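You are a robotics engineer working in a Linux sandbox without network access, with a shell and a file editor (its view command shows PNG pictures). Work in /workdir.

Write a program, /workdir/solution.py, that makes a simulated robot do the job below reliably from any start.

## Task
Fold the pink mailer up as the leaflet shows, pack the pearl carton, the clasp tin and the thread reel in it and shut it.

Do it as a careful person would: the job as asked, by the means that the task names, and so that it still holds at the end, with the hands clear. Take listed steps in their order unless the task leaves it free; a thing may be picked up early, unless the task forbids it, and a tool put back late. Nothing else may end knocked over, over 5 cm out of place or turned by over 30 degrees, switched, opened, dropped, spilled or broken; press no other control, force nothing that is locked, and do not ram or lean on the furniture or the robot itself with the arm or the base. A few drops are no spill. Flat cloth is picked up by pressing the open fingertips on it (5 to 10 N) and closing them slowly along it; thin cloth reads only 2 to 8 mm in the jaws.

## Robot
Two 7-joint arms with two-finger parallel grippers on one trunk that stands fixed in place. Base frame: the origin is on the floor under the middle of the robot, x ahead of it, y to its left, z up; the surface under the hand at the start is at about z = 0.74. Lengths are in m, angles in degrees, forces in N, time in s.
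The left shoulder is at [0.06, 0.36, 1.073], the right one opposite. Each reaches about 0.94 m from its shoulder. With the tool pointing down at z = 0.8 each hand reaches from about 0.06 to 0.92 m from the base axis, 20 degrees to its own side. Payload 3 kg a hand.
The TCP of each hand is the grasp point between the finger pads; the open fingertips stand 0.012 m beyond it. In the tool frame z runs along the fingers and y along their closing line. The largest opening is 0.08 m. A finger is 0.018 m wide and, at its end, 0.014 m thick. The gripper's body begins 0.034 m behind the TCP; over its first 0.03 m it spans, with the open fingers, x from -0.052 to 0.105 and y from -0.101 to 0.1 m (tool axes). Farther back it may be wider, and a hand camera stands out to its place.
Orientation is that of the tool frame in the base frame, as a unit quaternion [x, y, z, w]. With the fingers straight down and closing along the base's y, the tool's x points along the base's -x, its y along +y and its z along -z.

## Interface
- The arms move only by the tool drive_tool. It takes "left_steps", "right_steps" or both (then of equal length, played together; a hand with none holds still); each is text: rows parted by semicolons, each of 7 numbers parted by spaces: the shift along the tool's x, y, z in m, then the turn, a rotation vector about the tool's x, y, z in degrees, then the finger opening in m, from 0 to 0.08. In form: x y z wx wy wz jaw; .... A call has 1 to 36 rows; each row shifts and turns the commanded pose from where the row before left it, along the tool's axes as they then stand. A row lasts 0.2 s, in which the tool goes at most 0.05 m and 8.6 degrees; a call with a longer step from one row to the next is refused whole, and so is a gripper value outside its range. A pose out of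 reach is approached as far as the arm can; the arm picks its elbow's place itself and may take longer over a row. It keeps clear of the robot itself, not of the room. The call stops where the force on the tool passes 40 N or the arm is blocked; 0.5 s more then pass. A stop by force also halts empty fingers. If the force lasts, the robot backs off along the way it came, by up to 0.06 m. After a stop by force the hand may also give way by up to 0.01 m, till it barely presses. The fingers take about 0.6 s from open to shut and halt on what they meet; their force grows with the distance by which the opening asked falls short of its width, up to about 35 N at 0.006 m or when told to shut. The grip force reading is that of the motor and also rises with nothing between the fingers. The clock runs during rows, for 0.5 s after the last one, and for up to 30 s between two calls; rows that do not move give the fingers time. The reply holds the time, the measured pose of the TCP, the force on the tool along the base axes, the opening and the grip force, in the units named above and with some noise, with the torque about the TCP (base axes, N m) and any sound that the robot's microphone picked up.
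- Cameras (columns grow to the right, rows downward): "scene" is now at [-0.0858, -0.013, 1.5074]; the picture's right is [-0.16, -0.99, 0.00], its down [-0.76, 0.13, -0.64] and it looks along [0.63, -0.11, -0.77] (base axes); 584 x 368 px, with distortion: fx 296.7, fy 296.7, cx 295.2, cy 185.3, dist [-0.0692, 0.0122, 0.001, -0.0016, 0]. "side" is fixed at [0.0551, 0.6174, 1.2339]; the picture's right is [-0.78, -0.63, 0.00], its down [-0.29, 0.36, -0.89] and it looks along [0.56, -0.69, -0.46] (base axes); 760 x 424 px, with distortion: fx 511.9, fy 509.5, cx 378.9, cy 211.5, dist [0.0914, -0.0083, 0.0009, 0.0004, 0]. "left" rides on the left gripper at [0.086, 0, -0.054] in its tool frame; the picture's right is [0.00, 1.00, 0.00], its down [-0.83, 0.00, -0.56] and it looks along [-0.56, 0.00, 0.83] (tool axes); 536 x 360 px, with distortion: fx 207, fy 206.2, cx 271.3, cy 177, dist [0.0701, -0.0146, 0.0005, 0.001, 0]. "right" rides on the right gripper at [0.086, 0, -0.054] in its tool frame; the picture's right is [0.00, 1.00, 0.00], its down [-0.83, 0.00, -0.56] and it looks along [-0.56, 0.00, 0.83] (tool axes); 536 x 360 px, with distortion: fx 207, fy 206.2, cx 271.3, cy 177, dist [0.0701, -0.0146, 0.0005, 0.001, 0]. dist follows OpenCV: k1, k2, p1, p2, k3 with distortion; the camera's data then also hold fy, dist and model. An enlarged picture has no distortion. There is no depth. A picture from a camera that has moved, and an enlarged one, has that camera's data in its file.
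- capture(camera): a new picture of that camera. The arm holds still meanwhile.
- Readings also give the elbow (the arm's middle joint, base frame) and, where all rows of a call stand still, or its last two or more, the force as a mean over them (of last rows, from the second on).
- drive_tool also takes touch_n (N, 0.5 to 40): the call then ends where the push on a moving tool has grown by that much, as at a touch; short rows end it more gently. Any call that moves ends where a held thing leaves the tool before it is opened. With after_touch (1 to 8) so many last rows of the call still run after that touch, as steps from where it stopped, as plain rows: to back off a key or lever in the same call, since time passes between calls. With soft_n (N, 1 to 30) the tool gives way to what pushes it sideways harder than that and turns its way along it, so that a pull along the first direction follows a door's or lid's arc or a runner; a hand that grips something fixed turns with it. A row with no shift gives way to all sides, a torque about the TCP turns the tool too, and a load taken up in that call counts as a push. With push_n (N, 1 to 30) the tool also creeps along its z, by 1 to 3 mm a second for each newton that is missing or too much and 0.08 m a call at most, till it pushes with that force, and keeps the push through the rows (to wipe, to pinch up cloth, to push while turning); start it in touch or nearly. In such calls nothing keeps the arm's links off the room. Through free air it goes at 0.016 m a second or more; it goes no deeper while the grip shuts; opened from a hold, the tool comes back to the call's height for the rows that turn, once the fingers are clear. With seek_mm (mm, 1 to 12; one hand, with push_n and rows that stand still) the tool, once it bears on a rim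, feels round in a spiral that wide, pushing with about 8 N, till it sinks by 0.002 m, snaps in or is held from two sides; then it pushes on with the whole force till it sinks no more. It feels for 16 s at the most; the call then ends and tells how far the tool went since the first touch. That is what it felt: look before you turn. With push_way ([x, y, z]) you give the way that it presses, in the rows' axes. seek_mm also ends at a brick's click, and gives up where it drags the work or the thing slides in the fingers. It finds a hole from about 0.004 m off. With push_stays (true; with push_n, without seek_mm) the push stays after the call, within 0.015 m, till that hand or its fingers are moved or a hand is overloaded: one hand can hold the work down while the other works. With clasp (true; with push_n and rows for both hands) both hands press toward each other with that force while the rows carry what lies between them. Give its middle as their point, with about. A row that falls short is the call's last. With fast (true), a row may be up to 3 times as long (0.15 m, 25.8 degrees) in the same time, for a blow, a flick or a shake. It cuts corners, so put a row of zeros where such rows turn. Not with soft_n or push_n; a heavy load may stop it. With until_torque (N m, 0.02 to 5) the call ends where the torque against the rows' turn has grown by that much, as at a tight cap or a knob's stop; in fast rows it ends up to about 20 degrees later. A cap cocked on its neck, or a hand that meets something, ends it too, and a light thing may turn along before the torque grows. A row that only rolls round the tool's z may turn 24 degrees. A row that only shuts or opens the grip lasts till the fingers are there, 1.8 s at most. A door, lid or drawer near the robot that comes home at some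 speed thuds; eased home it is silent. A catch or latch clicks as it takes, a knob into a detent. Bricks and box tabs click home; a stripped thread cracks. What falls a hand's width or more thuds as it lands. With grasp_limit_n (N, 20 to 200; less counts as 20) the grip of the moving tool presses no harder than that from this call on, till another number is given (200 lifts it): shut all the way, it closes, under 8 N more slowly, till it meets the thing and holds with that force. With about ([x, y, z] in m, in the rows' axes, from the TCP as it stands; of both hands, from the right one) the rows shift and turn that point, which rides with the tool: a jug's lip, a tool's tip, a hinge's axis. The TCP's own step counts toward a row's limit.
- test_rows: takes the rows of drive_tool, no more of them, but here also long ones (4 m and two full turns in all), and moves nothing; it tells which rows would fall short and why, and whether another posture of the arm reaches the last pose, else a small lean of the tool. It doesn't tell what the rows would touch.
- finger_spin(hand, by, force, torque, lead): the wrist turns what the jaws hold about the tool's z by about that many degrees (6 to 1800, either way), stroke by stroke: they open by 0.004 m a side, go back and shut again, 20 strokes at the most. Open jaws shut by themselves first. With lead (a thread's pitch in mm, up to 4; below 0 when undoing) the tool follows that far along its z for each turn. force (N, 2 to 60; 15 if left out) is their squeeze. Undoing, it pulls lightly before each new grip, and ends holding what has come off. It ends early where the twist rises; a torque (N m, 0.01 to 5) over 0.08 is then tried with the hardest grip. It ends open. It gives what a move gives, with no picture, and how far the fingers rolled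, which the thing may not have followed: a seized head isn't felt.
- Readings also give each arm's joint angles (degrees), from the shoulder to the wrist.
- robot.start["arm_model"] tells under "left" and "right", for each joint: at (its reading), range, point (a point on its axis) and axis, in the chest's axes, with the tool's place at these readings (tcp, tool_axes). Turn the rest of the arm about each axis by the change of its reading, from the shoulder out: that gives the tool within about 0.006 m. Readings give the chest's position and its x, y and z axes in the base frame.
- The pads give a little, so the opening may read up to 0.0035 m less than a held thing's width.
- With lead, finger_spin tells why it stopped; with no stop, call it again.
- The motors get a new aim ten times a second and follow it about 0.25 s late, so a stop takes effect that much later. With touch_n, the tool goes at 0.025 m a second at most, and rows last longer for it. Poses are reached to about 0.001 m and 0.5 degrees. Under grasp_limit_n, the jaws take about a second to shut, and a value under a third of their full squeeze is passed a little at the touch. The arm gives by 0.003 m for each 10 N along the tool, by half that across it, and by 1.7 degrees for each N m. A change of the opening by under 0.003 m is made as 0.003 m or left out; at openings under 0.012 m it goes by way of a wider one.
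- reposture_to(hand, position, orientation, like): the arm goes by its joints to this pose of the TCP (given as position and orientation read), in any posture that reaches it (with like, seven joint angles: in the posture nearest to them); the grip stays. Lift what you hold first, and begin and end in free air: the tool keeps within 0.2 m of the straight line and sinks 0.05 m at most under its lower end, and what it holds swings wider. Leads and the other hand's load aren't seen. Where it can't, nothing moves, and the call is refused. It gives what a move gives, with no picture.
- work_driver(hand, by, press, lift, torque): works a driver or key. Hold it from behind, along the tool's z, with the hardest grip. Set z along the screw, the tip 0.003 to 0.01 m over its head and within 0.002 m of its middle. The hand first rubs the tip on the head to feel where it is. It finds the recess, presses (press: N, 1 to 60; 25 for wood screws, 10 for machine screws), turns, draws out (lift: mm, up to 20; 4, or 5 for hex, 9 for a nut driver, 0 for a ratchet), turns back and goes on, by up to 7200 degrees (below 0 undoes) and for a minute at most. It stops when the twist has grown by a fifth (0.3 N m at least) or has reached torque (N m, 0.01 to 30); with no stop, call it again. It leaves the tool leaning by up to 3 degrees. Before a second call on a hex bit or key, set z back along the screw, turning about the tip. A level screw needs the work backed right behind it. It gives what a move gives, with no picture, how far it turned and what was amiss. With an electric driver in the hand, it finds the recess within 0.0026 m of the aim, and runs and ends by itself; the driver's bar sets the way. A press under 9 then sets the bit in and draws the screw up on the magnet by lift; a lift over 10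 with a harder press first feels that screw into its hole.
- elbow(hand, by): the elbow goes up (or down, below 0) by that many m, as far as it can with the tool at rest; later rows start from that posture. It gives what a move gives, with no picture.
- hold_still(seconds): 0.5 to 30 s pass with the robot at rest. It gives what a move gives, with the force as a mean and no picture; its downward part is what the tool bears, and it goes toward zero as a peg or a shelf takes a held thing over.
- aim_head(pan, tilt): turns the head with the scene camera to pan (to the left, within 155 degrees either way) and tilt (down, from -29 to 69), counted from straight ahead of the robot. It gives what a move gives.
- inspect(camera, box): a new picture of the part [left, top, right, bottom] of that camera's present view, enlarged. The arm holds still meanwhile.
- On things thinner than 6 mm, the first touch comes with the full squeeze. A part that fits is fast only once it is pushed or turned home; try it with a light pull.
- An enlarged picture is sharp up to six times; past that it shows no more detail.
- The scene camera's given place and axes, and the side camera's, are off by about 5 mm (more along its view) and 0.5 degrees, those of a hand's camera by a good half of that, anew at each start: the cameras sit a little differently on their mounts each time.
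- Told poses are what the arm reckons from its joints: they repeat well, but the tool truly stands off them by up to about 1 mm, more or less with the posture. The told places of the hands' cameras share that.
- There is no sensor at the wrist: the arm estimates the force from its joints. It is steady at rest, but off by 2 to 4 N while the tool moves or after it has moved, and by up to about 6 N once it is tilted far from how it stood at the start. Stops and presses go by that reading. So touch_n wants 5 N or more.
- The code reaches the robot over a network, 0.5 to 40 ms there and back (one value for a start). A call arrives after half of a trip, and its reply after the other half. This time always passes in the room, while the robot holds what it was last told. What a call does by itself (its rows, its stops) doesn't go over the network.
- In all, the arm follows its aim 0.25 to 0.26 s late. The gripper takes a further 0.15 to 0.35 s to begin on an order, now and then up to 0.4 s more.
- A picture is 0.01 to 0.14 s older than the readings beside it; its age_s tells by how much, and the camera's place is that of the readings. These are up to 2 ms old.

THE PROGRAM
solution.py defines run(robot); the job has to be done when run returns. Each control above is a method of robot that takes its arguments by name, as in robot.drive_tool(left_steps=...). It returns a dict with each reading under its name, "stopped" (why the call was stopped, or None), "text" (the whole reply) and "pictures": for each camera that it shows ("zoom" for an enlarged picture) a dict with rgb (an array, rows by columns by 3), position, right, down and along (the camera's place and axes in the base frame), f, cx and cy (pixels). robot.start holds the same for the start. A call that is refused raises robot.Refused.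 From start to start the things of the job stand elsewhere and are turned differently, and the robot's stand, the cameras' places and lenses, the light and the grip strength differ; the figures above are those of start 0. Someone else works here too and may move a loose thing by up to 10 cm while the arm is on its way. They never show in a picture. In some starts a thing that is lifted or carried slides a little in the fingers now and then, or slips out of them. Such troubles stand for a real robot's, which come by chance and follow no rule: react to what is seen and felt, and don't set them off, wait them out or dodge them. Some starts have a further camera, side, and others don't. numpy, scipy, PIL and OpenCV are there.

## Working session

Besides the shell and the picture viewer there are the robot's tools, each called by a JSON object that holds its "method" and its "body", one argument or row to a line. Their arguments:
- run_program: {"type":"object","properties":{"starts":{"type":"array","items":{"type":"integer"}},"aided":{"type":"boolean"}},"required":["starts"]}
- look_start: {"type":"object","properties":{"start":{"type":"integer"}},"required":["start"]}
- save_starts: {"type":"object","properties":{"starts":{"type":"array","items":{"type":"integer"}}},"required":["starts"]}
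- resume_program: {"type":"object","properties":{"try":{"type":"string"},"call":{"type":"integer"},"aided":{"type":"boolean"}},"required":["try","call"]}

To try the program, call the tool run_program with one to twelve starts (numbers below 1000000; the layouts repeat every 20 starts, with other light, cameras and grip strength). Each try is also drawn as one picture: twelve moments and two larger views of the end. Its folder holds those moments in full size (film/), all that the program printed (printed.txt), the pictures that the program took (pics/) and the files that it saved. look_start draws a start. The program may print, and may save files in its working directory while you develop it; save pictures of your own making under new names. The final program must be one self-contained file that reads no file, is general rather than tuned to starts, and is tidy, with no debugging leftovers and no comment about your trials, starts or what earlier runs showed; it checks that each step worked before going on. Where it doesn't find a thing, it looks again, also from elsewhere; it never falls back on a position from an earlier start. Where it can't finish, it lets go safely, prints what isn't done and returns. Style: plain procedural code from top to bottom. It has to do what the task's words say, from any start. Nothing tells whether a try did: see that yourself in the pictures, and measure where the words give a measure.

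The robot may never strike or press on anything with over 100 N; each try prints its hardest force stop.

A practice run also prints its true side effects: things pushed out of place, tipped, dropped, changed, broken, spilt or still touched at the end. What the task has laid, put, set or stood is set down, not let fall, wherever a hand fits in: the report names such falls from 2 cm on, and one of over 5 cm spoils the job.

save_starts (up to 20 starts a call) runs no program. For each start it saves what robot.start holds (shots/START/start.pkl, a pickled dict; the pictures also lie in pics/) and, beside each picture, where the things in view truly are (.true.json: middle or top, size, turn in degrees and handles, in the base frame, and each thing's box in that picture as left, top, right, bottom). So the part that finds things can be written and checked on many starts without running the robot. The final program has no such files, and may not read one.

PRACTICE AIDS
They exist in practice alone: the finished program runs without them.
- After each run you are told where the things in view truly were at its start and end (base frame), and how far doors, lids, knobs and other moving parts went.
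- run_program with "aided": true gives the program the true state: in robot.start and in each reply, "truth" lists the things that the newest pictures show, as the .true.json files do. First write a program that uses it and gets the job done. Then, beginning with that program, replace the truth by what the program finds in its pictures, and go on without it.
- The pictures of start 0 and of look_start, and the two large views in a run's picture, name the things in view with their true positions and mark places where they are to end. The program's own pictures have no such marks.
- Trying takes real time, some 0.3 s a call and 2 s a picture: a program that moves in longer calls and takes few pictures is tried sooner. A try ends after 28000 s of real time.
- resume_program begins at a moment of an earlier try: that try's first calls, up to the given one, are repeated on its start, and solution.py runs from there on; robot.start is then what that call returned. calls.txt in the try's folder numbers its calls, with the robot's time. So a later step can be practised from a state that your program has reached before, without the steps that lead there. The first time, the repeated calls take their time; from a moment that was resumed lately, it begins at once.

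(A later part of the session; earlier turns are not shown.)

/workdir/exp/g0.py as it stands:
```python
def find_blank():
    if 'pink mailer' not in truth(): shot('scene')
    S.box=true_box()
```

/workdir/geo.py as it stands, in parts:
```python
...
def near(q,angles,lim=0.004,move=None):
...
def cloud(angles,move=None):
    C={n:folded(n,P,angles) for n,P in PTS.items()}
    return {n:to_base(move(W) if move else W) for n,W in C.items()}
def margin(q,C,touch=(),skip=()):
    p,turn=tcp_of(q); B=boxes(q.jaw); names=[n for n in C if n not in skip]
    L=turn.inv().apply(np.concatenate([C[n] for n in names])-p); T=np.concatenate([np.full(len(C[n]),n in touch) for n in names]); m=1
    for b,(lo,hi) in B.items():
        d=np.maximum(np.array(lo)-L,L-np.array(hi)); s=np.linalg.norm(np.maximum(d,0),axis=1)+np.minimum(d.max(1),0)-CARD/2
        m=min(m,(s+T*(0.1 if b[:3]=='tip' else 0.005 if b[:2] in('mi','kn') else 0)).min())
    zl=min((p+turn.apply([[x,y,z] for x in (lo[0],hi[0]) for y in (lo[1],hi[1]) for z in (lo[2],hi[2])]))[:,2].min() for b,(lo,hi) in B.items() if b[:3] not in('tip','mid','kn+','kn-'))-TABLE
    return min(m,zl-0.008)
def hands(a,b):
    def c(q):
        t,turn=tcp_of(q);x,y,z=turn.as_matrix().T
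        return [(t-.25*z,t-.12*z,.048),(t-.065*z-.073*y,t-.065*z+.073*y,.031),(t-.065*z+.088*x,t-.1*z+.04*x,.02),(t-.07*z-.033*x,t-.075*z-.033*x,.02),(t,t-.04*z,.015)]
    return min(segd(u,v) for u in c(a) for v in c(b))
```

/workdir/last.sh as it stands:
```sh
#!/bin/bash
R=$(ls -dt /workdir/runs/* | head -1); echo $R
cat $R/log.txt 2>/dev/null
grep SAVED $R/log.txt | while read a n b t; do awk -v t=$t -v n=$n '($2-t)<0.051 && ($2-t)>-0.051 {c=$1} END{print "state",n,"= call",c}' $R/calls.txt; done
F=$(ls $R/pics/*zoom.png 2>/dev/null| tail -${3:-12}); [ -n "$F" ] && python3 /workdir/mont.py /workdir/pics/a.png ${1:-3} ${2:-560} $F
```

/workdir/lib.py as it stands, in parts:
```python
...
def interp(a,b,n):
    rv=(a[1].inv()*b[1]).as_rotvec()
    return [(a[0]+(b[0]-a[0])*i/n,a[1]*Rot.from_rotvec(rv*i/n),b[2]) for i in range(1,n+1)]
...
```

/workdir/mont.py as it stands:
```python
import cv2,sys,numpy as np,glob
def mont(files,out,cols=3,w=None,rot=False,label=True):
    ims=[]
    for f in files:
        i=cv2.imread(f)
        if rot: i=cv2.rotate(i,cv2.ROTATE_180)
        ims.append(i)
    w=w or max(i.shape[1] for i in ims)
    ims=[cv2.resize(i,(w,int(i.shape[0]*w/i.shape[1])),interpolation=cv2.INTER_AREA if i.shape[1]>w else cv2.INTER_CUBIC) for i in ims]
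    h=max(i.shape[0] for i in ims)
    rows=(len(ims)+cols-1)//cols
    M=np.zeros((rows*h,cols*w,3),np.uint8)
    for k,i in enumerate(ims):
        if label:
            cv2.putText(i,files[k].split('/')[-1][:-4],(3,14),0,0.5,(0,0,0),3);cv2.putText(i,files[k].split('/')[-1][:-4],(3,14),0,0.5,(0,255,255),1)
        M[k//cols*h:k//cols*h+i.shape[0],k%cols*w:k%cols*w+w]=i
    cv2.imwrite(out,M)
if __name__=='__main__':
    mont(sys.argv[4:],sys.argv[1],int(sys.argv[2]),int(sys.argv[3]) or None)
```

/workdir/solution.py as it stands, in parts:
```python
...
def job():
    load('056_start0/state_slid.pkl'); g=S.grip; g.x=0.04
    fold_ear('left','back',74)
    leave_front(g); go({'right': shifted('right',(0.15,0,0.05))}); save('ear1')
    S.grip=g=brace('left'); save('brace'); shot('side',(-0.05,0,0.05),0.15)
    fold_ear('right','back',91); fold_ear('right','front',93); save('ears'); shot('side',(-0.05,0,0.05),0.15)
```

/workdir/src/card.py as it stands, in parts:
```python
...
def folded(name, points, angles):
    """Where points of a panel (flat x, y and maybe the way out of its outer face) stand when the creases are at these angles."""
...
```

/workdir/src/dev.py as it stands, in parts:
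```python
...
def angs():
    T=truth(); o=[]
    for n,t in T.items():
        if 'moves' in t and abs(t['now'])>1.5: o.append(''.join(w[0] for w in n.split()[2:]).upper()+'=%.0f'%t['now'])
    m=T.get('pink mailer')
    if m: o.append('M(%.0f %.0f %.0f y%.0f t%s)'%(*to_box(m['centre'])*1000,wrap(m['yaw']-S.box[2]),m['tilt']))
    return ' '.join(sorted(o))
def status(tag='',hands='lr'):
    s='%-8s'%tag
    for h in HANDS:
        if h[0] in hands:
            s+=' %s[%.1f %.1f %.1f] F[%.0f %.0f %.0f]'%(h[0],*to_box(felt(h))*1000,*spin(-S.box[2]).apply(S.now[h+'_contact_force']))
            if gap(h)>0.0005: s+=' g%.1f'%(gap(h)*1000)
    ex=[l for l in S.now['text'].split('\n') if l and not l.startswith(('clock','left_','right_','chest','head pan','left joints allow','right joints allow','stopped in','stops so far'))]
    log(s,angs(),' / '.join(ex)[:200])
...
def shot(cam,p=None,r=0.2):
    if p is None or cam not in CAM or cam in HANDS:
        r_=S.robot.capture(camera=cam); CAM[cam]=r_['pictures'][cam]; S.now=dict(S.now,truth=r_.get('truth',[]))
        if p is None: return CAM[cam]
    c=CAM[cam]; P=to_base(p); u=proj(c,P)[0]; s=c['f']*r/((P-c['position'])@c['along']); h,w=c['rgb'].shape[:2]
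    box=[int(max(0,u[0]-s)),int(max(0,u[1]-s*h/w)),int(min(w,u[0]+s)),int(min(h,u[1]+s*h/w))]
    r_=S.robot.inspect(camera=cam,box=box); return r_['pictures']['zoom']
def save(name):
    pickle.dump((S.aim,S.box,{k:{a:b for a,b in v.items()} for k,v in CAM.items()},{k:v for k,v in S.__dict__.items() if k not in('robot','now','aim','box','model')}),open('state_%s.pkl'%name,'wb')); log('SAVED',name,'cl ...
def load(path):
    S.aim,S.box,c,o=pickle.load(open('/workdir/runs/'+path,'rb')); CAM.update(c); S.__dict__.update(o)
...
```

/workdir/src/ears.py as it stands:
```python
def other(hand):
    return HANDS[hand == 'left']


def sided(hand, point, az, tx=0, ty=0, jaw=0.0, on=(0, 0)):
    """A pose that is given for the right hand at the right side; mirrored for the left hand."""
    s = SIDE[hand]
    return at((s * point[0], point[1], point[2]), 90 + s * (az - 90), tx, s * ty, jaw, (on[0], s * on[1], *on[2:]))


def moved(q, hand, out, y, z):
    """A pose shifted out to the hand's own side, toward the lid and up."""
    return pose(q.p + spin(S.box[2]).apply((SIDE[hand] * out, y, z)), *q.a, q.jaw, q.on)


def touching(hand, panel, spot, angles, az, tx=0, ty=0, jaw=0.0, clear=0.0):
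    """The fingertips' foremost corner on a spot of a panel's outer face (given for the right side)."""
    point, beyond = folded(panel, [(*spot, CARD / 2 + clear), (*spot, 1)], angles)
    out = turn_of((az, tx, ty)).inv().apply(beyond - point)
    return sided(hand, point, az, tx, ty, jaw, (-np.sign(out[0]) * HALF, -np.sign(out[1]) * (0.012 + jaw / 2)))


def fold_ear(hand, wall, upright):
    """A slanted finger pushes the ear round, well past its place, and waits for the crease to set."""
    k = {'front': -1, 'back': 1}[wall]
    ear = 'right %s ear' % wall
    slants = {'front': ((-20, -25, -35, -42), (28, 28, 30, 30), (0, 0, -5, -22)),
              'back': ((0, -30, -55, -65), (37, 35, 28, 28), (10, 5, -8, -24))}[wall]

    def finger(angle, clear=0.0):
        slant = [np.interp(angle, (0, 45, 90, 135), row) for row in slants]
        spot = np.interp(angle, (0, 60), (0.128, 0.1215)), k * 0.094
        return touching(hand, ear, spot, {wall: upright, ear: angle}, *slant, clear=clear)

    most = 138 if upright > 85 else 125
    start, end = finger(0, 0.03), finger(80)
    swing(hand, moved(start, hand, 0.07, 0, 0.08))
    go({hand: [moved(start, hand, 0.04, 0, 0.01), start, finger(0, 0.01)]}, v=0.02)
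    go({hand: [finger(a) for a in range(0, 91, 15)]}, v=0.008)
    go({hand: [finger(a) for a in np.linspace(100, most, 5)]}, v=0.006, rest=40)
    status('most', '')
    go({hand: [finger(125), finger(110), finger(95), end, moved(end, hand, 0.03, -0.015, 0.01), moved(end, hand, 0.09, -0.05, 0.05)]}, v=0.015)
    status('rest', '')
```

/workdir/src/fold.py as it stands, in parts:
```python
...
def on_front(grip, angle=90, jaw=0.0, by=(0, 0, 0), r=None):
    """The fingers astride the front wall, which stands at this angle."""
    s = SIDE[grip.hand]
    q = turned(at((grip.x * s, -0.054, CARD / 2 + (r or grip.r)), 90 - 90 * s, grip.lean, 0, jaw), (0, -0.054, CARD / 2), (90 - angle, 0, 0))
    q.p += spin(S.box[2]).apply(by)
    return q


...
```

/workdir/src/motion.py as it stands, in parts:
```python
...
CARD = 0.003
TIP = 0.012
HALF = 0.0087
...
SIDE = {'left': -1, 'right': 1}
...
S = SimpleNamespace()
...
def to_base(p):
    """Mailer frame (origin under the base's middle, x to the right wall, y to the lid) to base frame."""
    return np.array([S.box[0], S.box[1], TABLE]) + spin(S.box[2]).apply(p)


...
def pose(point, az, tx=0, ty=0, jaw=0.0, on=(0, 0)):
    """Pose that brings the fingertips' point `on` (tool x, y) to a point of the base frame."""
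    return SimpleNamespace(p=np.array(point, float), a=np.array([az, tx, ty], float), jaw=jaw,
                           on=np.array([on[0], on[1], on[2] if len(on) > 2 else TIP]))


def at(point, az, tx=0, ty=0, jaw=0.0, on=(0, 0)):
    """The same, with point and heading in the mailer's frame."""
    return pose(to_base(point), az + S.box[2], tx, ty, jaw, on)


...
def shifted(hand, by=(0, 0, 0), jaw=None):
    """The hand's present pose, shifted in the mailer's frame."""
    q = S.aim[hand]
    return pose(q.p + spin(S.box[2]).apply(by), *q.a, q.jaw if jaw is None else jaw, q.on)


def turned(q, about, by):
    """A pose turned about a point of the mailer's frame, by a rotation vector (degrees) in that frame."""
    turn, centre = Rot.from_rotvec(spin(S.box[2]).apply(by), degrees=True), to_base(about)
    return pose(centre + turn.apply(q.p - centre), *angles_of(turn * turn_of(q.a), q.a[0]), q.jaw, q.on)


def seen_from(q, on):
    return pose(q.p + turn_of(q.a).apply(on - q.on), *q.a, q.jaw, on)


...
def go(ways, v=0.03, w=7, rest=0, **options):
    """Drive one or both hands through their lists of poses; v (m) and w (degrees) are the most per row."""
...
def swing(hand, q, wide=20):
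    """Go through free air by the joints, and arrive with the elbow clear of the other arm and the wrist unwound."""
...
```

```bash
cd /workdir; ./last.sh 2 640 2
```

```text
/workdir/runs/060_start0
swing left [ -65.   32.   52.  130.   26.   32. -127.] err [-0.3 -0.4  0. ]
most     BW=70 FW=88 LBE=120 M(0 1 1 y0 t0) 
rest     BW=69 FW=88 LBE=70 M(-1 1 2 y0 t0) 
SAVED ear1 clock 232.7
swing left [ 91. -16. -87. 159. -13.  25. -73.] err [-0.2 -0.1 -0.2]
above    l[-73.4 -29.3 32.7] F[-4 -0 1] g79.6 BW=69 FW=76 LBE=70 M(0 1 1 y0 t0) 
z8       l[-73.6 -29.1 28.7] F[-3 -1 0] g79.6 BW=69 FW=76 LBE=70 M(0 1 1 y0 t0) 
z5       l[-73.6 -29.3 26.8] F[-5 -1 2] g79.6 BW=69 FW=76 LBE=70 M(0 1 2 y0 t0) 
z2       l[-74.2 -28.4 25.6] F[-3 -1 7] g79.6 BW=69 FW=76 LBE=69 M(1 3 2 y1 t0) 
y16      l[-74.5 -36.1 25.0] F[-1 -3 7] g79.6 BW=76 FW=76 LBE=69 M(1 3 2 y1 t0) 
y8       l[-75.1 -44.3 23.5] F[-3 -2 5] g79.6 BW=84 FW=76 LBE=68 M(1 3 3 y1 t1) 
y0       l[-74.2 -53.2 21.6] F[-2 -1 4] g79.6 BW=92 FW=76 LBE=69 M(1 3 2 y1 t0) RLW=-7 
pinch    l[-74.8 -52.5 22.5] F[-3 -1 6] g2.9 BW=85 FW=92 LBE=66 M(2 -1 2 y0 t0) 
SAVED brace clock 252.4
swing right [-18.  40.  51. 126.  10.   2. -77.] err [-0.1  0.  -0.2]
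most     BW=87 FW=92 LBE=74 LFE=2 M(-1 2 2 y3 t0) RBE=128 RLW=96 
rest     FW=93 LBE=69 M(2 -2 2 y0 t0) RLW=55 
swing right [-12.  18.  56. 154.  10. -10. -41.] err [-0.3 -0.2  0.1]
most     BW=88 FW=92 LBE=68 M(2 -2 2 y0 t0) RBE=75 RFE=139 RLW=52 
rest     BW=88 FW=92 LBE=68 M(2 -2 2 y0 t0) RFE=82 
SAVED ears clock 298.3
state ear1 = call 95
state brace = call 106
state ears = call 120
```

```bash
cd /workdir; cat > /tmp/t.py <<'E'
exec(open('/workdir/geo.py').read()); exec(open('/workdir/src/ears.py').read())
from scipy.optimize import differential_evolution as de
S.box=np.array([0.49,0.2,-90.])
n='right back ear'
ES=np.array([0,22,45,67,90,112,138])
def q_of(e,x,bw):
    v=[np.interp(e,(0,45,90,138),r) for r in x.reshape(4,4)]
    return touching('right',n,(v[3],0.094),{'back':bw,n:e},*v[:3])
old=np.array([0,-30,-55,-65,37,35,28,28,10,5,-8,-24,.128,.123,.1215,.1215])
H=at((-0.04,-0.054,0.046),180,25)
C={(e,bw):{m:W[::2] for m,W in cloud({'front':90,'back':bw,n:e}).items() if not m.startswith('left') and m not in('tuck','base','right inner','right top')} for e in ES for bw in (72,88)}
def ms(x,bw): return np.array([margin(q_of(e,x,bw),C[e,bw],(n,)) for e in ES])
for bw in (72,88):
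    for e in ES: print(bw,e,near(q_of(e,old,bw),{'front':90,'back':bw,n:e},0.006))
def f(x):
    m=np.r_[ms(x,88),hands(H,q_of(138,x,88))-0.03]; return -np.minimum(m,0.012).min()-0.2*np.minimum(m,0.012).mean()
lo=[-40,-70,-90,-90]+[20,10,10,10]+[-30]*4+[.122,.118,.118,.118]; hi=[20,0,-20,-30]+[42]*4+[30]*4+[.13,.13,.126,.124]
r=de(f,list(zip(lo,hi)),maxiter=45,popsize=5,polish=False,seed=1,x0=old,workers=2,updating='deferred')
print(np.round(r.x.reshape(4,4),3),ms(r.x,88)*1000,ms(r.x,72)*1000)
E
time OMP_NUM_THREADS=1 python3 /tmp/t.py
```

```text
72 0 RW:block2 RBE:tip-3 z14
72 22 RBE:tip-2 z22
72 45 RFE:body-1 RBE:tip-1 z29
72 67 RBE:tip1 z39
72 90 RBE:tip0 z44
72 112 RBE:tip0 z38
72 138 RW:block4 RFE:cam-5 RBE:tip0 z28
88 0 RW:block-1 RBE:tip-2 z17
88 22 RW:block-1 RBE:tip-1 z20
88 45 RW:block3 RFE:body-1 RBE:tip0 z24
88 67 RW:block6 RFE:body3 RBE:tip1 z32
88 90 RW:block4 RBE:tip0 z36
88 112 RW:block-1 RFE:cam4 RBE:tip0 z30
88 138 Li:block4 RW:body3,block-9,wrist3 RFE:cam-7 RBE:tip0 z22
[[  5.782 -53.336 -78.41  -88.757]
 [ 41.191  38.257  13.245  18.389]
 [  4.2   -26.455  16.315 -13.942]
 [  0.125   0.126   0.121   0.119]] [ 1.227 -0.278  0.343  7.799  8.066  6.558 -0.064] [-0.988  1.582 -2.312 12.485 11.696 12.023  0.594]
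real	0m15.086s
user	0m25.085s
sys	0m0.267s
```

```bash
cd /workdir; cat > /tmp/t.py <<'E'
exec(open('/workdir/geo.py').read()); exec(open('/workdir/src/ears.py').read())
from scipy.optimize import differential_evolution as de
S.box=np.array([0.49,0.2,-90.])
n='right back ear'
def q_of(e,v,bw):
    az,tx,ty,rho,z,jaw=v
    q=touching('right',n,(rho,z),{'back':bw,n:e},az,tx,ty,jaw)
    q.on[1]=-jaw/2 if q.on[1]>0 else -jaw/2-0.012
    return q
H=at((-0.04,-0.054,0.046),180,25)
def opt(a):
    e,jaw,fe=a
    A=lambda bw:{'front':90,'back':bw,n:e,'right front ear':fe}
    C={bw:{m:W[::2] for m,W in cloud(A(bw)).items() if not m.startswith('left') and m not in('tuck','base','right inner','right top')} for bw in (74,90)}
    def ms(x): return [margin(q_of(e,(*x,jaw),bw),C[bw],(n,)) for bw in C]+[hands(H,q_of(e,(*x,jaw),90))-0.03]
    r=de(lambda x:-min(*ms(x),0.014)+abs(x[2])*4e-5,[(max(-100,-e-25),min(10,-e+65)),(0,42),(-25,25),(0.118,0.127),(0.085,0.096)],maxiter=20,popsize=8,polish=False,seed=1)
    return e,jaw,fe,np.round(r.x*[1,1,1,1000,1000]).astype(int).tolist(),np.round(np.array(ms(r.x))*1000),near(q_of(e,(*r.x,jaw),90),A(90),0.008)
from multiprocessing import Pool
with Pool(2) as p:
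    for r in p.map(opt,[(e,j,82) for j in (0.025,0.04) for e in (0,30,60,90,110,130)]): print(*r)
E
time OMP_NUM_THREADS=1 python3 /tmp/t.py
```

```text
0 0.025 82 [0, 30, 20, 127, 92] [  9.   9. 127.] RBE:tip-3 z18
30 0.025 82 [-18, 35, 4, 127, 96] [ 16.  14. 107.] RBE:tip0 z23
60 0.025 82 [-83, 36, -19, 126, 96] [14. 14. 22.] RBE:tip1 z27
90 0.025 82 [-61, 23, -10, 118, 94] [14.  9. 10.] RBE:tip1 z47
110 0.025 82 [-56, 33, -19, 118, 96] [15.  9. 28.] RBE:tip1 z23
130 0.025 82 [-65, 31, -25, 125, 96] [9. 7. 9.] Fr:cam7 RW:block7 RFE:body8 RBE:tip1 z25
0 0.04 82 [1, 32, 14, 127, 94] [ 10.  10. 135.] RBE:tip-2 z20
30 0.04 82 [-16, 36, 0, 127, 96] [ 14.  14. 114.] RBE:tip1 z23
60 0.04 82 [-67, 34, -10, 127, 95] [16. 14. 16.] RBE:tip0 z36
90 0.04 82 [-56, 28, -9, 118, 96] [15. 10. 14.] RBE:tip1 z40
110 0.04 82 [-56, 34, -25, 118, 94] [16. 10. 34.] RBE:tip1 z20
130 0.04 82 [-65, 31, -25, 120, 96] [9. 7. 7.] Fr:cam8 RW:body7,block7 RBE:tip1 z28
real	0m15.079s
user	0m28.812s
sys	0m0.140s
```

```bash
cd /workdir; python3 - <<'E'
s=open('src/ears.py').read()
a=s.index('def fold_ear')
s=s[:a]+'''def fold_ear(hand, wall, upright):
    """A slanted finger pushes the ear round, well past its place, and waits for the crease to set."""
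    k = {'front': -1, 'back': 1}[wall]
    ear = 'right %s ear' % wall
    slants = {'front': ((-20, -22, -28, -35, -42), (28, 28, 29, 30, 30), (0, 0, -2, -5, -22)),
              'back': ((0, -20, -50, -58, -65), (33, 36, 33, 30, 31), (15, 0, -10, -13, -25))}[wall]

    def finger(angle, clear=0.0):
        slant = [np.interp(angle, (0, 30, 60, 90, 130), row) for row in slants]
        spot = np.interp(angle, (30, 90), (0.127, 0.121)), k * 0.094
        q = touching(hand, ear, spot, {wall: upright, ear: angle}, *slant, clear=clear)
        if wall == 'back':
            q.jaw, q.on[1] = 0.044, -0.022 * SIDE[hand]
        return q

    most = 136 if upright > 85 else 140
    start, end = finger(0, 0.01 if upright > 85 else 0.022), finger(80)
    swing(hand, moved(start, hand, 0.08, 0, 0.08))
    go({hand: [moved(start, hand, 0.06, 0, 0.05), moved(start, hand, 0.03, 0, 0.01), start, finger(0, 0.005)]}, v=0.015)
    go({hand: [finger(a) for a in range(0, 91, 15)]}, v=0.008)
    go({hand: [finger(a) for a in np.linspace(100, most, 5)]}, v=0.006, rest=40)
    status('most', '')
    go({hand: [finger(120), finger(105), finger(92), end]}, v=0.008)
    go({hand: [moved(end, hand, 0.01, -0.01, 0.035), moved(end, hand, 0.08, -0.05, 0.07)]}, v=0.015)
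    status('rest', '')
'''
open('src/ears.py','w').write(s)
E
cat > src/side.py <<'E'

def brace(hand):
    """Hold both walls upright: the hand's underside draws the folded back ear down, and the fingers pinch the front wall."""
    grip = SimpleNamespace(hand=hand, x=0.074, r=0.0195, lean=10)
    over = lambda y, z, jaw=0.08: on_front(grip, 93, jaw, (0, y, z))
    swing(hand, over(-0.005, 0.09))
    go({hand: [over(-0.005, 0.085), over(0.012, 0.015), over(0.024, 0.012)]}, v=0.015)
    go({hand: [over(0.025, 0.002), over(0.005, 0)]}, v=0.003)
    S.box[:2] = to_base((0, 0.005, 0))[:2]
    go({hand: [over(0, 0, jaw) for jaw in (0.05, 0.03, 0.02, 0.012, 0)]}, rest=4)
    status('brace', hand[0])
    return grip


def at_side_edge(hand, angle, clear=0.0):
    """The flank of a slanted finger against the far edge of the side wall, which stands straight out at this angle."""
    edge = folded('right inner', (0.221 + clear, -0.029), {'right outer': angle})[0]
    return sided(hand, edge, 0, np.interp(angle, (30, 80), (22, 12)), on=(-HALF, 0, TIP - 0.018))


def raise_side_wall(hand, tip):
    """The holding hand tips the mailer, so that a finger gets under the side wall and stands it up."""
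    holder, held = other(hand), S.aim[other(hand)]

    def finger(angle, share, clear=0.0):
        q = at_side_edge(hand, angle, clear)
        q.p = tip(q, share).p
        return q
    swing(hand, moved(at_side_edge(hand, 0, 0.03), hand, 0, 0, 0.13))
    go({holder: [tip(held, share) for share in (0.33, 0.67, 1)]}, v=0.008)
    go({hand: [finger(0, 1, 0.03), finger(0, 1, 0.003)]}, v=0.015)
    status('under')
    steps = ((0, 1), (6, 1), (12, 1), (18, 0.75), (24, 0.4), (30, 0))
    go({hand: [finger(*step) for step in steps], holder: [tip(held, share) for _, share in steps]}, v=0.008)
    go({hand: [at_side_edge(hand, a) for a in range(40, 91, 10)]}, v=0.012, rest=5)
    status('a90')


def astride(hand, z, jaw):
    """The outer finger's pad along the outer wall."""
    return sided(hand, (0.09, 0, z), -90, 0, 0, jaw, (0, -jaw / 2))


def roll_over(hand):
    """One finger of the open hand lays the inner wall over the ears."""
    def finger(roll, jaw=0.08):
        top = min(0.85 * roll, 90)
        spot = folded('right inner', (0.2, 0, CARD / 2), {'right outer': 90, 'right top': top, 'right inner': roll - top})[0]
        return sided(hand, spot, -90, 0, 0, jaw, (0, jaw / 2 + 0.012))
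    go({hand: [touching(hand, 'right inner', (0.2, 0), {'right outer': 90}, az) for az in (0, -45, -90)]}, v=0.01)
    go({hand: [finger(0, jaw) for jaw in np.linspace(0, 0.08, 11)]}, rest=2)
    go({hand: [finger(roll) for roll in range(15, 91, 15)]}, v=0.005)
    status('p90')
    go({hand: shifted(hand, (0, 0, -0.012))}, v=0.003)
    status('p110')
E
cat > exp/g3.py <<'E'
def job():
    load('060_start0/state_ear1.pkl'); h='right'
    S.grip=g=brace('left')
    fold_ear('right','front',93); fold_ear('right','back',89); save('ears')
    raise_side_wall(h,lambda q,s: turned(q,(0,0.054,0),(-26*s,0,0)))
    roll_over(h); save('over'); shot('scene',(0.05,0,0.05),0.15)
    go({'left':on_front(g,93,0.04)},rest=3); go({'left':[shifted('left',(0,-0.01,0.06)),shifted('left',(-0.15,-0.03,0.08))]},v=0.015); status('left','r'); save('alone')
    q=seen_from(S.aim[h],np.array([0,0.04*SIDE[h],TIP]))
    go({h:[pose(q.p,*q.a,j,(0,j/2*SIDE[h])) for j in np.linspace(0.076,0.04,10)]},rest=3); status('j40','r')
    for z in (0.05,0.04,0.033):
        go({h:astride(h,z,0.04)},v=0.004); status('z%d'%(z*1000),'r')
    for js in ((0.037,0.034,0.031),(0.028,0.025,0.022),(0.019,0.016,0.013),(0.006,)):
        go({h:[astride(h,0.033,j) for j in js]},rest=4); status('j%d'%(js[-1]*1000),'r')
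    shot('side',(0.05,0,0.05),0.15); save('sq')
E
./mk.sh src/place.py src/fold.py src/ears.py src/side.py exp/g0.py exp/g3.py
```

```text
(no output)
```

{"method": "resume_program", "body": {
  "try": "060_start0",
  "call": 95,
  "aided": true
}}

```text
start 0: the program ran to its end; ended at 338 s after 39 calls; force stops 0; side effects: mailer right side is still touched; mailer right inner is still touched; picture: runs/061_start0/film.png
truly, at the start (base frame, m): pink mailer middle [0.509, 0.07, 0.741], turned -86.0 degrees; pearl carton middle [0.628, -0.228, 0.759], turned -80.0 degrees; pink mailer inside top [0.513, 0.07, 0.743], turned -86.0 degrees; clasp tin middle [0.549, -0.242, 0.758], turned -84.0 degrees; thread reel middle [0.469, -0.242, 0.758], turned -84.0 degrees; beige project board middle [0.549, -0.237, 0.745], turned -84.0 degrees; pink mailer right inner wall middle [0.522, -0.119, 0.741], turned to 0.0 degrees (shut 90.0, open 0.0); pink mailer back wall middle [0.595, 0.075, 0.741], turned to -0.0 degrees (shut 90.0, open 0.0); pink mailer left back ear middle [0.586, 0.184, 0.741], turned to 0.0 degrees (shut 90.0, open 0.0); pink mailer right wall top middle [0.52, -0.085, 0.741], turned to 0.0 degrees (shut 90.0, open 0.0); pink mailer left lid wing middle [0.672, 0.181, 0.741], turned to 0.0 degrees (shut 90.0, open 0.0); pink mailer left outer wall middle [0.501, 0.189, 0.741], turned to -0.0 degrees (shut 90.0, open 0.0); pink mailer lid middle [0.678, 0.081, 0.741], turned to -0.0 degrees (shut 90.0, open 0.0); teal t-shirt middle [0.706, -0.462, 0.776], its own corners (two of the hem, then the upper outer ends) [[0.71, -0.541, 0.745], [0.702, -0.469, 0.745], [0.804, -0.412, 0.745], [0.629, -0.516, 0.745]],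 the middle of its top edge [0.729, -0.378, 0.749], 20% lying open; pink mailer left wall top middle [0.499, 0.224, 0.741], turned to 0.0 degrees (shut 90.0, open 0.0); pink mailer right front ear middle [0.433, -0.045, 0.741], turned to -0.0 degrees (shut 90.0, open 0.0)
truly, at the end (base frame, m): pink mailer middle [0.495, 0.198, 0.742], turned -90.0 degrees; pearl carton middle [0.628, -0.228, 0.759], turned -80.0 degrees; pink mailer inside top [0.499, 0.198, 0.743], turned -90.0 degrees; clasp tin middle [0.549, -0.242, 0.758], turned -84.0 degrees; thread reel middle [0.469, -0.242, 0.758], turned -84.0 degrees; pink mailer right inner wall middle [0.495, 0.116, 0.776], turned to 112.5 degrees (shut 90.0, open 0.0); pink mailer right outer wall middle [0.495, 0.11, 0.773], turned to 90.0 degrees (shut 90.0, open 0.0); pink mailer right wall top middle [0.495, 0.113, 0.806], turned to 67.4 degrees (shut 90.0, open 0.0); pink mailer right front ear middle [0.461, 0.113, 0.775], turned to 89.6 degrees (shut 90.0, open 0.0); pink mailer right back ear middle [0.53, 0.113, 0.775], turned to 89.6 degrees (shut 90.0, open 0.0); pink mailer right lid wing middle [0.568, 0.099, 0.856], turned to -6.9 degrees (shut 90.0, open 0.0); pink mailer front wall middle [0.437, 0.198, 0.772], turned to 81.7 degrees (shut 90.0, open 0.0); pink mailer back wall middle [0.554, 0.199, 0.773], turned to 82.2 degrees (shut 90.0, open 0.0); pink mailer lid middle [0.565, 0.199, 0.856], turned to -0.2 degrees (shut 90.0, open 0.0); pink mailer left inner wall middle [0.495, 0.388, 0.742], turned to 0.1 degrees (shut 90.0, open 0.0); pink mailer left front ear middle [0.437, 0.307, 0.771], turned to 0.0 degrees (shut 90.0, open 0.0)
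truly, parts that move: pink mailer right inner wall turns from 90 (shut) to 0 (open) degrees: 0 at the start, 0 to 112.5 on the way, 112.5 at the end; pink mailer back wall turns from 90 (shut) to 0 (open) degrees: -0 at the start, -0 to 86.5 on the way, 82.2 at the end; pink mailer left back ear turns from 90 (shut) to 0 (open) degrees: 0 at the start, -1.3 to 119.8 on the way, 70.9 at the end; pink mailer right wall top turns from 90 (shut) to 0 (open) degrees: 0 at the start, 0 to 79.9 on the way, 67.4 at the end; pink mailer left lid wing turns from 90 (shut) to 0 (open) degrees: 0 at the start, 0 to 1.2 on the way, 0.6 at the end; pink mailer left outer wall turns from 90 (shut) to 0 (open) degrees: -0 at the start, -0 to 2.7 on the way, 0.7 at the end; pink mailer lid turns from 90 (shut) to 0 (open) degrees: -0 at the start, -0.6 to -0 on the way, -0.2 at the end; pink mailer left wall top turns from 90 (shut) to 0 (open) degrees: 0 at the start, 0 to 0 on the way, -0 at the end
```

```bash
cd /workdir; ./last.sh 2 640 2
```

```text
/workdir/runs/061_start0
swing left [ 91. -16. -87. 159. -13.  25. -73.] err [-0.3 -0.  -0.3]
brace    l[-74.5 -51.7 23.8] F[-3 2 5] g2.9 BW=82 FW=91 LBE=71 M(0 0 2 y0 t0) 
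swing right [-14.  20.  51. 152. -11.  -8. -27.] err [-0.2  0.3  0.3]
most     BW=82 FW=91 LBE=72 M(0 0 2 y0 t0) RFE=136 
rest     BW=82 FW=91 LBE=72 M(0 0 2 y0 t0) RFE=80 
swing right [-13.  34.  41. 136. -23.  -9. -44.] err [-0.5 -0.2  0.6]
most     BW=82 FW=91 LBE=72 M(0 0 2 y0 t0) RBE=130 RFE=84 RLW=-7 
rest     BW=82 FW=91 LBE=72 M(0 0 2 y0 t0) RFE=84 
SAVED ears clock 292.6
swing right [-26.  24.  57. 144.   0.  12. -64.] err [ 0.5 -0.2  0.1]
under    l[-74.6 -31.0 68.9] F[-3 0 8] g2.9 r[224.5 -20.6 37.9] F[-0 0 -0] BW=81 FW=92 LBE=72 LOW=3 M(0 6 26 y0 t26) RFE=84 
a90      l[-74.4 -51.3 24.1] F[-6 -0 4] g2.9 r[88.4 -29.3 135.0] F[-0 -1 0] FW=91 LBE=72 M(0 1 2 y0 t0) RBE=89 RFE=89 RIW=6 RLW=-7 ROW=87 RWT=7 
p90      l[-74.2 -51.3 23.9] F[-4 -1 4] g2.9 r[39.3 -0.4 69.8] F[2 -1 3] g79.6 FW=91 LBE=72 M(0 1 2 y0 t0) RBE=90 RFE=90 RIW=24 RLW=-7 ROW=90 RWT=65 
p110     l[-74.1 -51.3 23.9] F[-4 -1 6] g2.9 r[38.6 -0.5 58.2] F[-1 -0 4] g80.0 FW=91 LBE=72 M(0 1 2 y0 t0) RBE=90 RFE=90 RIW=43 RLW=-7 ROW=90 RWT=66 
SAVED over clock 319.1
left     r[39.0 -0.4 57.3] F[-1 -0 3] g80.0 BW=82 FW=82 M(1 1 1 y0 t0) RBE=90 RFE=90 RIW=40 RLW=-7 ROW=90 RWT=69 
SAVED alone clock 324.5
j40      r[51.0 -0.9 56.9] F[1 -1 3] g39.7 BW=82 FW=82 M(2 -0 1 y0 t0) RBE=90 RFE=90 RIW=39 RLW=-7 ROW=90 RWT=70 
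z50      r[89.7 -0.9 51.9] F[1 -2 3] g39.5 BW=82 FW=82 M(0 0 1 y0 t0) RBE=90 RFE=90 RIW=44 RLW=-7 ROW=90 RWT=73 
z40      r[89.5 -1.3 41.5] F[-2 -0 3] g39.5 BW=82 FW=82 M(-1 0 1 y0 t0) RBE=90 RFE=90 RIW=54 RLW=-7 ROW=90 RWT=76 
z33      r[89.3 -0.5 34.5] F[-1 0 3] g39.7 BW=82 FW=82 M(-1 0 1 y0 t0) RBE=90 RFE=90 RIW=59 RLW=-7 ROW=90 RWT=78 
j31      r[89.6 -0.8 33.6] F[-0 1 1] g30.0 BW=83 FW=83 M(0 0 1 y0 t0) RBE=90 RFE=90 RIW=69 RLW=-7 ROW=90 RWT=78 
j22      r[90.0 -0.6 33.7] F[-0 0 0] g20.7 BW=83 FW=83 M(-1 0 2 y0 t0) RBE=90 RFE=90 RIW=81 RLW=-7 ROW=90 RWT=80 
j13      r[89.7 -0.5 34.1] F[-1 0 1] g14.6 BW=82 FW=82 M(1 1 1 y0 t0) RBE=90 RFE=90 RIW=95 RLW=-7 ROW=90 RWT=76 
j6       r[89.6 -0.9 34.6] F[-1 -0 3] g9.1 BW=82 FW=82 M(2 -0 2 y0 t0) RBE=90 RFE=90 RIW=112 RLW=-7 ROW=90 RWT=67 
SAVED sq clock 338.3
state ears = call 113
state over = call 123
state alone = call 125
state sq = call 134
```

```bash
cd /workdir; cat > exp/g4.py <<'E'
def job():
    load('061_start0/state_sq.pkl'); h='right'
    c=lambda z,j,y=0: sided(h,(0.085,y,z),-90,0,0,j)
    go({h:c(0.033,0.013)},rest=4); status('loose','r')
    for z in (0.024,0.021,0.018,0.015,0.012,0.010):
        go({h:c(z,0.013)},v=0.002,rest=3); status('z%d'%(z*1000),'r')
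    go({h:c(0.010,0.013)},rest=25); status('wait','r')
    go({h:c(0.010,0.0)},rest=5); status('sq','r')
    go({h:c(0.010,0.02)},rest=5); status('open','r')
    go({h:c(0.03,0.02)},v=0.004,rest=5); status('up','r')
E
./mk.sh src/place.py src/fold.py src/ears.py src/side.py exp/g0.py exp/g4.py
```

```text
(no output)
```

{"method": "resume_program", "body": {
  "try": "061_start0",
  "call": 134,
  "aided": true
}}

```text
start 0: the program ran to its end; ended at 350 s after 10 calls; force stops 0; side effects: mailer right side is still touched; mailer right roll is still touched; picture: runs/062_start0/film.png
truly, at the start (base frame, m): pink mailer middle [0.509, 0.07, 0.741], turned -86.0 degrees; pearl carton middle [0.628, -0.228, 0.759], turned -80.0 degrees; pink mailer inside top [0.513, 0.07, 0.743], turned -86.0 degrees; clasp tin middle [0.549, -0.242, 0.758], turned -84.0 degrees; thread reel middle [0.469, -0.242, 0.758], turned -84.0 degrees; beige project board middle [0.549, -0.237, 0.745], turned -84.0 degrees; pink mailer right inner wall middle [0.522, -0.119, 0.741], turned to 0.0 degrees (shut 90.0, open 0.0); pink mailer back wall middle [0.595, 0.075, 0.741], turned to -0.0 degrees (shut 90.0, open 0.0); pink mailer left back ear middle [0.586, 0.184, 0.741], turned to 0.0 degrees (shut 90.0, open 0.0); pink mailer right wall top middle [0.52, -0.085, 0.741], turned to 0.0 degrees (shut 90.0, open 0.0); pink mailer left lid wing middle [0.672, 0.181, 0.741], turned to 0.0 degrees (shut 90.0, open 0.0); pink mailer left outer wall middle [0.501, 0.189, 0.741], turned to -0.0 degrees (shut 90.0, open 0.0); pink mailer lid middle [0.678, 0.081, 0.741], turned to -0.0 degrees (shut 90.0, open 0.0); teal t-shirt middle [0.706, -0.462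, 0.776], its own corners (two of the hem, then the upper outer ends) [[0.71, -0.541, 0.745], [0.702, -0.469, 0.745], [0.804, -0.412, 0.745], [0.629, -0.516, 0.745]], the middle of its top edge [0.729, -0.378, 0.749], 20% lying open; pink mailer left wall top middle [0.499, 0.224, 0.741], turned to 0.0 degrees (shut 90.0, open 0.0); pink mailer right front ear middle [0.433, -0.045, 0.741], turned to -0.0 degrees (shut 90.0, open 0.0)
truly, at the end (base frame, m): pink mailer middle [0.496, 0.199, 0.741], turned -90.0 degrees; pearl carton middle [0.628, -0.228, 0.759], turned -80.0 degrees; pink mailer inside top [0.5, 0.199, 0.743], turned -90.0 degrees; clasp tin middle [0.549, -0.242, 0.758], turned -84.0 degrees; thread reel middle [0.469, -0.242, 0.758], turned -84.0 degrees; pink mailer right inner wall middle [0.496, 0.119, 0.776], turned to 106.3 degrees (shut 90.0, open 0.0); pink mailer right outer wall middle [0.496, 0.111, 0.773], turned to 89.8 degrees (shut 90.0, open 0.0); pink mailer right wall top middle [0.496, 0.114, 0.806], turned to 70.0 degrees (shut 90.0, open 0.0); pink mailer right front ear middle [0.462, 0.115, 0.775], turned to 90.1 degrees (shut 90.0, open 0.0); pink mailer right back ear middle [0.531, 0.115, 0.775], turned to 90.0 degrees (shut 90.0, open 0.0); pink mailer front wall middle [0.438, 0.199, 0.772], turned to 81.6 degrees (shut 90.0, open 0.0); pink mailer back wall middle [0.555, 0.2, 0.773], turned to 81.7 degrees (shut 90.0, open 0.0); pink mailer right lid wing middle [0.57, 0.1, 0.855], turned to -6.9 degrees (shut 90.0, open 0.0); pink mailer lid middle [0.567, 0.2, 0.856], turned to -0.2 degrees (shut 90.0, open 0.0); pink mailer left inner wall middle [0.496, 0.389, 0.742], turned to 0.1 degrees (shut 90.0, open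 0.0); pink mailer left front ear middle [0.438, 0.308, 0.771], turned to 0.0 degrees (shut 90.0, open 0.0)
truly, parts that move: pink mailer right inner wall turns from 90 (shut) to 0 (open) degrees: 0 at the start, 0 to 112.5 on the way, 106.3 at the end; pink mailer back wall turns from 90 (shut) to 0 (open) degrees: -0 at the start, -0 to 86.5 on the way, 81.7 at the end; pink mailer left back ear turns from 90 (shut) to 0 (open) degrees: 0 at the start, 0 to 72.1 on the way, 70.9 at the end; pink mailer right wall top turns from 90 (shut) to 0 (open) degrees: 0 at the start, 0 to 79.9 on the way, 70 at the end; pink mailer left lid wing turns from 90 (shut) to 0 (open) degrees: 0 at the start, 0 to 0.6 on the way, 0.6 at the end; pink mailer left outer wall turns from 90 (shut) to 0 (open) degrees: -0 at the start, -0 to 2.7 on the way, 0.7 at the end; pink mailer lid turns from 90 (shut) to 0 (open) degrees: -0 at the start, -0.6 to -0 on the way, -0.2 at the end; pink mailer left wall top turns from 90 (shut) to 0 (open) degrees: 0 at the start, 0 to 0 on the way, -0 at the end
```

```bash
cd /workdir; ./last.sh 2 640 2 | sed 's/RBE=90 RFE=90//; s/RLW=-7//'
```

```text
/workdir/runs/062_start0
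loose    r[84.9 -0.7 34.0] F[-1 -0 0] g11.0 BW=82 FW=81 M(1 1 2 y0 t0)  RIW=110  ROW=90 RWT=67 
z24      r[85.3 -0.6 25.3] F[-0 1 3] g12.0 BW=81 FW=81 M(1 1 1 y0 t0)  RIW=108  ROW=90 RWT=68 
z21      r[85.3 -0.4 22.3] F[-1 1 2] g12.0 BW=81 FW=81 M(1 1 1 y0 t0)  RIW=109  ROW=90 RWT=68 
z18      r[84.8 -0.2 22.0] F[1 -0 7] g12.2 BW=82 FW=81 M(1 1 1 y0 t0)  RIW=108  ROW=90 RWT=68 
z15      r[84.2 0.0 21.5] F[1 0 12] g12.2 BW=82 FW=81 M(1 1 1 y0 t0)  RIW=107  ROW=90 RWT=69 
z12      r[84.2 0.2 21.4] F[3 -2 19] g12.3 BW=82 FW=82 M(1 1 1 y0 t0)  RIW=107  ROW=90 RWT=70 
PROBE every row is in reach [ 43.  42.   5. 104.  -6.  33.  52.]
TROUBLE the right hand fell short ['job:626', 'go:324']
abort    l[-223.7 -82.6 102.1] F[-3 1 -1] g39.7 r[84.0 0.2 21.4] F[5 -3 23] g12.3 BW=82 FW=82 M(1 1 1 y0 t0)  RIW=106  ROW=90 RWT=70 
J [67, -19, -88, 159, -22, 30, -89] [43, 42, 5, 104, -6, 33, 52]
```

```bash
cd /workdir; python3 - <<'E'
s=open('src/side.py').read()
a=s.index('def brace'); b=s.index('def at_side_edge')
s=s[:a]+'''def brace(hand):
    """Hold both walls upright: as the jaws shut on the front wall, the hand's underside draws the folded back ear down."""
    grip = SimpleNamespace(hand=hand, x=0.074, r=0.019, lean=10)
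    over = lambda y, z, jaw: on_front(grip, 94.5, jaw, (0, y, z))
    swing(hand, over(-0.01, 0.09, 0.08))
    go({hand: [over(-0.01, 0.085, 0.08), over(0.008, 0.016, 0.08), over(0.033, 0.014, 0.08)]}, v=0.012)
    go({hand: over(0.033, 0.003, 0.069)}, v=0.003)
    status('down', hand[0])
    for ys in np.linspace(0.0315, 0.0045, 18).reshape(3,-1):
        go({hand: [over(y, y / 11, 0.003 + 2 * y) for y in ys]}); status('drag',hand[0])
    go({hand: over(0, 0, 0)}, v=0.0015, rest=4)
    status('brace', hand[0])
    return grip


'''+s[b:]
open('src/side.py','w').write(s)
s=open('exp/g3.py').read()
s=s.replace("on_front(g,93,0.04)","on_front(g,94.5,0.04)").replace("fold_ear('right','back',89)","fold_ear('right','back',91)")
open('exp/g3.py','w').write(s)
s=open('src/dev.py').read()
s=s.replace("if 'moves' in t and abs(t['now'])>1.5:","if 'moves' in t and abs(t['now'])>1.5 and not (abs(t['now']-90)<1.2 and ('ear' in n or 'outer' in n)) and not ('wing' in n and -8<t['now']<0):")
open('src/dev.py','w').write(s)
E
./mk.sh src/place.py src/fold.py src/ears.py src/side.py exp/g0.py exp/g3.py
```

```text
(no output)
```

{"method": "resume_program", "body": {
  "try": "060_start0",
  "call": 95,
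  "aided": true
}}

```text
start 0: the program ran to its end; ended at 342 s after 42 calls; force stops 0; side effects: mailer right side is still touched; mailer right inner is still touched; picture: runs/063_start0/film.png
truly, at the start (base frame, m): pink mailer middle [0.509, 0.07, 0.741], turned -86.0 degrees; pearl carton middle [0.628, -0.228, 0.759], turned -80.0 degrees; pink mailer inside top [0.513, 0.07, 0.743], turned -86.0 degrees; clasp tin middle [0.549, -0.242, 0.758], turned -84.0 degrees; thread reel middle [0.469, -0.242, 0.758], turned -84.0 degrees; beige project board middle [0.549, -0.237, 0.745], turned -84.0 degrees; pink mailer right inner wall middle [0.522, -0.119, 0.741], turned to 0.0 degrees (shut 90.0, open 0.0); pink mailer back wall middle [0.595, 0.075, 0.741], turned to -0.0 degrees (shut 90.0, open 0.0); pink mailer left back ear middle [0.586, 0.184, 0.741], turned to 0.0 degrees (shut 90.0, open 0.0); pink mailer right wall top middle [0.52, -0.085, 0.741], turned to 0.0 degrees (shut 90.0, open 0.0); pink mailer left lid wing middle [0.672, 0.181, 0.741], turned to 0.0 degrees (shut 90.0, open 0.0); pink mailer left outer wall middle [0.501, 0.189, 0.741], turned to -0.0 degrees (shut 90.0, open 0.0); pink mailer lid middle [0.678, 0.081, 0.741], turned to -0.0 degrees (shut 90.0, open 0.0); teal t-shirt middle [0.706, -0.462, 0.776], its own corners (two of the hem, then the upper outer ends) [[0.71, -0.541, 0.745], [0.702, -0.469, 0.745], [0.804, -0.412, 0.745], [0.629, -0.516, 0.745]], the middle of its top edge [0.729, -0.378, 0.749], 20% lying open; pink mailer left wall top middle [0.499, 0.224, 0.741], turned to 0.0 degrees (shut 90.0, open 0.0); pink mailer right front ear middle [0.433, -0.045, 0.741], turned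 to -0.0 degrees (shut 90.0, open 0.0)
truly, at the end (base frame, m): pink mailer middle [0.491, 0.198, 0.742], turned -90.0 degrees; pearl carton middle [0.628, -0.228, 0.759], turned -80.0 degrees; pink mailer inside top [0.495, 0.198, 0.743], turned -90.0 degrees; clasp tin middle [0.549, -0.242, 0.758], turned -84.0 degrees; thread reel middle [0.469, -0.242, 0.758], turned -84.0 degrees; pink mailer right inner wall middle [0.492, 0.116, 0.776], turned to 112.9 degrees (shut 90.0, open 0.0); pink mailer right outer wall middle [0.492, 0.11, 0.773], turned to 90.0 degrees (shut 90.0, open 0.0); pink mailer right wall top middle [0.492, 0.113, 0.806], turned to 67.1 degrees (shut 90.0, open 0.0); pink mailer right front ear middle [0.457, 0.113, 0.775], turned to 89.6 degrees (shut 90.0, open 0.0); pink mailer right back ear middle [0.526, 0.113, 0.774], turned to 89.6 degrees (shut 90.0, open 0.0); pink mailer right lid wing middle [0.564, 0.099, 0.856], turned to -6.9 degrees (shut 90.0, open 0.0); pink mailer front wall middle [0.433, 0.198, 0.772], turned to 81.9 degrees (shut 90.0, open 0.0); pink mailer back wall middle [0.549, 0.199, 0.773], turned to 82.5 degrees (shut 90.0, open 0.0); pink mailer lid middle [0.561, 0.199, 0.856], turned to -0.3 degrees (shut 90.0, open 0.0); pink mailer left inner wall middle [0.491, 0.387, 0.742], turned to 0.0 degrees (shut 90.0, open 0.0); pink mailer left front ear middle [0.433, 0.307, 0.772], turned to 0.0 degrees (shut 90.0, open 0.0)
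truly, parts that move: pink mailer right inner wall turns from 90 (shut) to 0 (open) degrees: 0 at the start, 0 to 112.9 on the way, 112.9 at the end; pink mailer back wall turns from 90 (shut) to 0 (open) degrees: -0 at the start, -0 to 92.6 on the way, 82.5 at the end; pink mailer left back ear turns from 90 (shut) to 0 (open) degrees: 0 at the start, 0 to 75.7 on the way, 70.6 at the end; pink mailer right wall top turns from 90 (shut) to 0 (open) degrees: 0 at the start, 0 to 87.6 on the way, 67.1 at the end; pink mailer left lid wing turns from 90 (shut) to 0 (open) degrees: 0 at the start, 0 to 0.6 on the way, 0.6 at the end; pink mailer left outer wall turns from 90 (shut) to 0 (open) degrees: -0 at the start, -0 to 2.7 on the way, 0.6 at the end; pink mailer lid turns from 90 (shut) to 0 (open) degrees: -0 at the start, -0.6 to -0 on the way, -0.3 at the end; pink mailer left wall top turns from 90 (shut) to 0 (open) degrees: 0 at the start, 0 to 0 on the way, 0 at the end
```

```bash
cd /workdir; ./last.sh 2 640 2 | grep -v swing
```

```text
/workdir/runs/063_start0
down     l[-74.0 -17.6 27.0] F[-3 -1 9] g68.8 BW=68 FW=78 LBE=70 M(0 9 2 y-2 t0) 
drag     l[-74.2 -27.4 26.1] F[-4 -4 8] g49.8 BW=77 FW=78 LBE=70 M(0 9 2 y-2 t0) 
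drag     l[-73.6 -37.5 24.4] F[-4 -2 8] g30.8 BW=86 FW=76 LBE=72 M(0 10 2 y-2 t0) 
drag     l[-73.4 -47.3 22.8] F[-4 -1 5] g12.0 BW=93 FW=77 LBE=72 M(1 8 1 y-2 t0) 
brace    l[-72.7 -50.9 23.4] F[-1 1 6] g4.2 BW=89 FW=89 LBE=72 M(1 1 2 y-1 t0) 
most     BW=88 FW=90 LBE=72 M(0 0 2 y-1 t0) RFE=134 
rest     BW=88 FW=90 LBE=72 M(1 -0 2 y-1 t0) RFE=79 
most     BW=88 FW=91 LBE=72 M(1 -0 2 y-1 t1) RBE=136 RFE=84 
rest     BW=88 FW=90 LBE=72 M(1 -0 2 y-1 t1) RFE=84 
SAVED ears clock 295.7
under    l[-72.6 -30.1 68.2] F[-5 3 8] g2.9 r[224.2 -20.4 38.1] F[-0 0 1] BW=87 FW=92 LBE=73 LOW=3 M(1 5 26 y-1 t26) 
a90      l[-72.8 -50.7 23.6] F[-2 0 6] g2.9 r[88.2 -29.4 135.4] F[-0 -1 0] FW=92 LBE=74 M(0 0 2 y0 t0) RIW=6 ROW=87 RWT=7 
p90      l[-72.8 -50.8 23.5] F[-4 -0 8] g2.9 r[39.4 -0.6 69.2] F[1 0 4] g79.6 FW=92 LBE=76 M(0 1 2 y0 t0) RIW=23 RWT=66 
p110     l[-72.7 -51.4 23.5] F[-3 -1 6] g2.9 r[38.4 -0.3 58.7] F[1 -1 4] g80.0 FW=92 LBE=76 M(0 1 2 y0 t0) RIW=41 RWT=67 
SAVED over clock 322.2
left     r[38.8 -0.6 56.9] F[1 -1 2] g80.0 BW=82 FW=82 M(1 -0 1 y0 t0) RIW=36 RWT=72 
SAVED alone clock 328.1
j40      r[51.1 -0.6 57.0] F[-1 -0 3] g40.7 BW=82 FW=82 M(2 1 1 y0 t0) RIW=35 RWT=73 
z50      r[90.1 -0.2 51.3] F[-0 -0 3] g40.5 BW=82 FW=82 M(1 1 1 y0 t0) RIW=39 RWT=77 
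z40      r[89.4 -0.5 41.2] F[-0 -1 3] g39.5 BW=83 FW=83 M(-1 1 1 y0 t0) RIW=49 RWT=81 
z33      r[89.4 -0.6 33.9] F[-1 -0 2] g39.7 BW=83 FW=83 M(0 1 1 y0 t0) RIW=52 RWT=84 
j31      r[90.0 -0.5 34.1] F[1 -1 2] g30.2 BW=83 FW=83 M(0 1 1 y0 t0) RIW=61 RWT=86 
j22      r[89.3 -0.7 34.2] F[-0 -2 -0] g21.9 BW=84 FW=84 M(-1 1 2 y0 t0) RIW=71 RWT=88 
j13      r[89.9 -0.9 34.2] F[-0 -2 2] g16.1 BW=83 FW=83 M(2 1 2 y0 t0) RIW=86 RWT=81 
j6       r[89.8 -0.3 34.8] F[-2 -1 4] g9.1 BW=82 FW=82 M(2 1 2 y0 t0) RIW=113 RWT=67 
SAVED sq clock 342.2
state ears = call 116
state over = call 126
state alone = call 128
state sq = call 137
```

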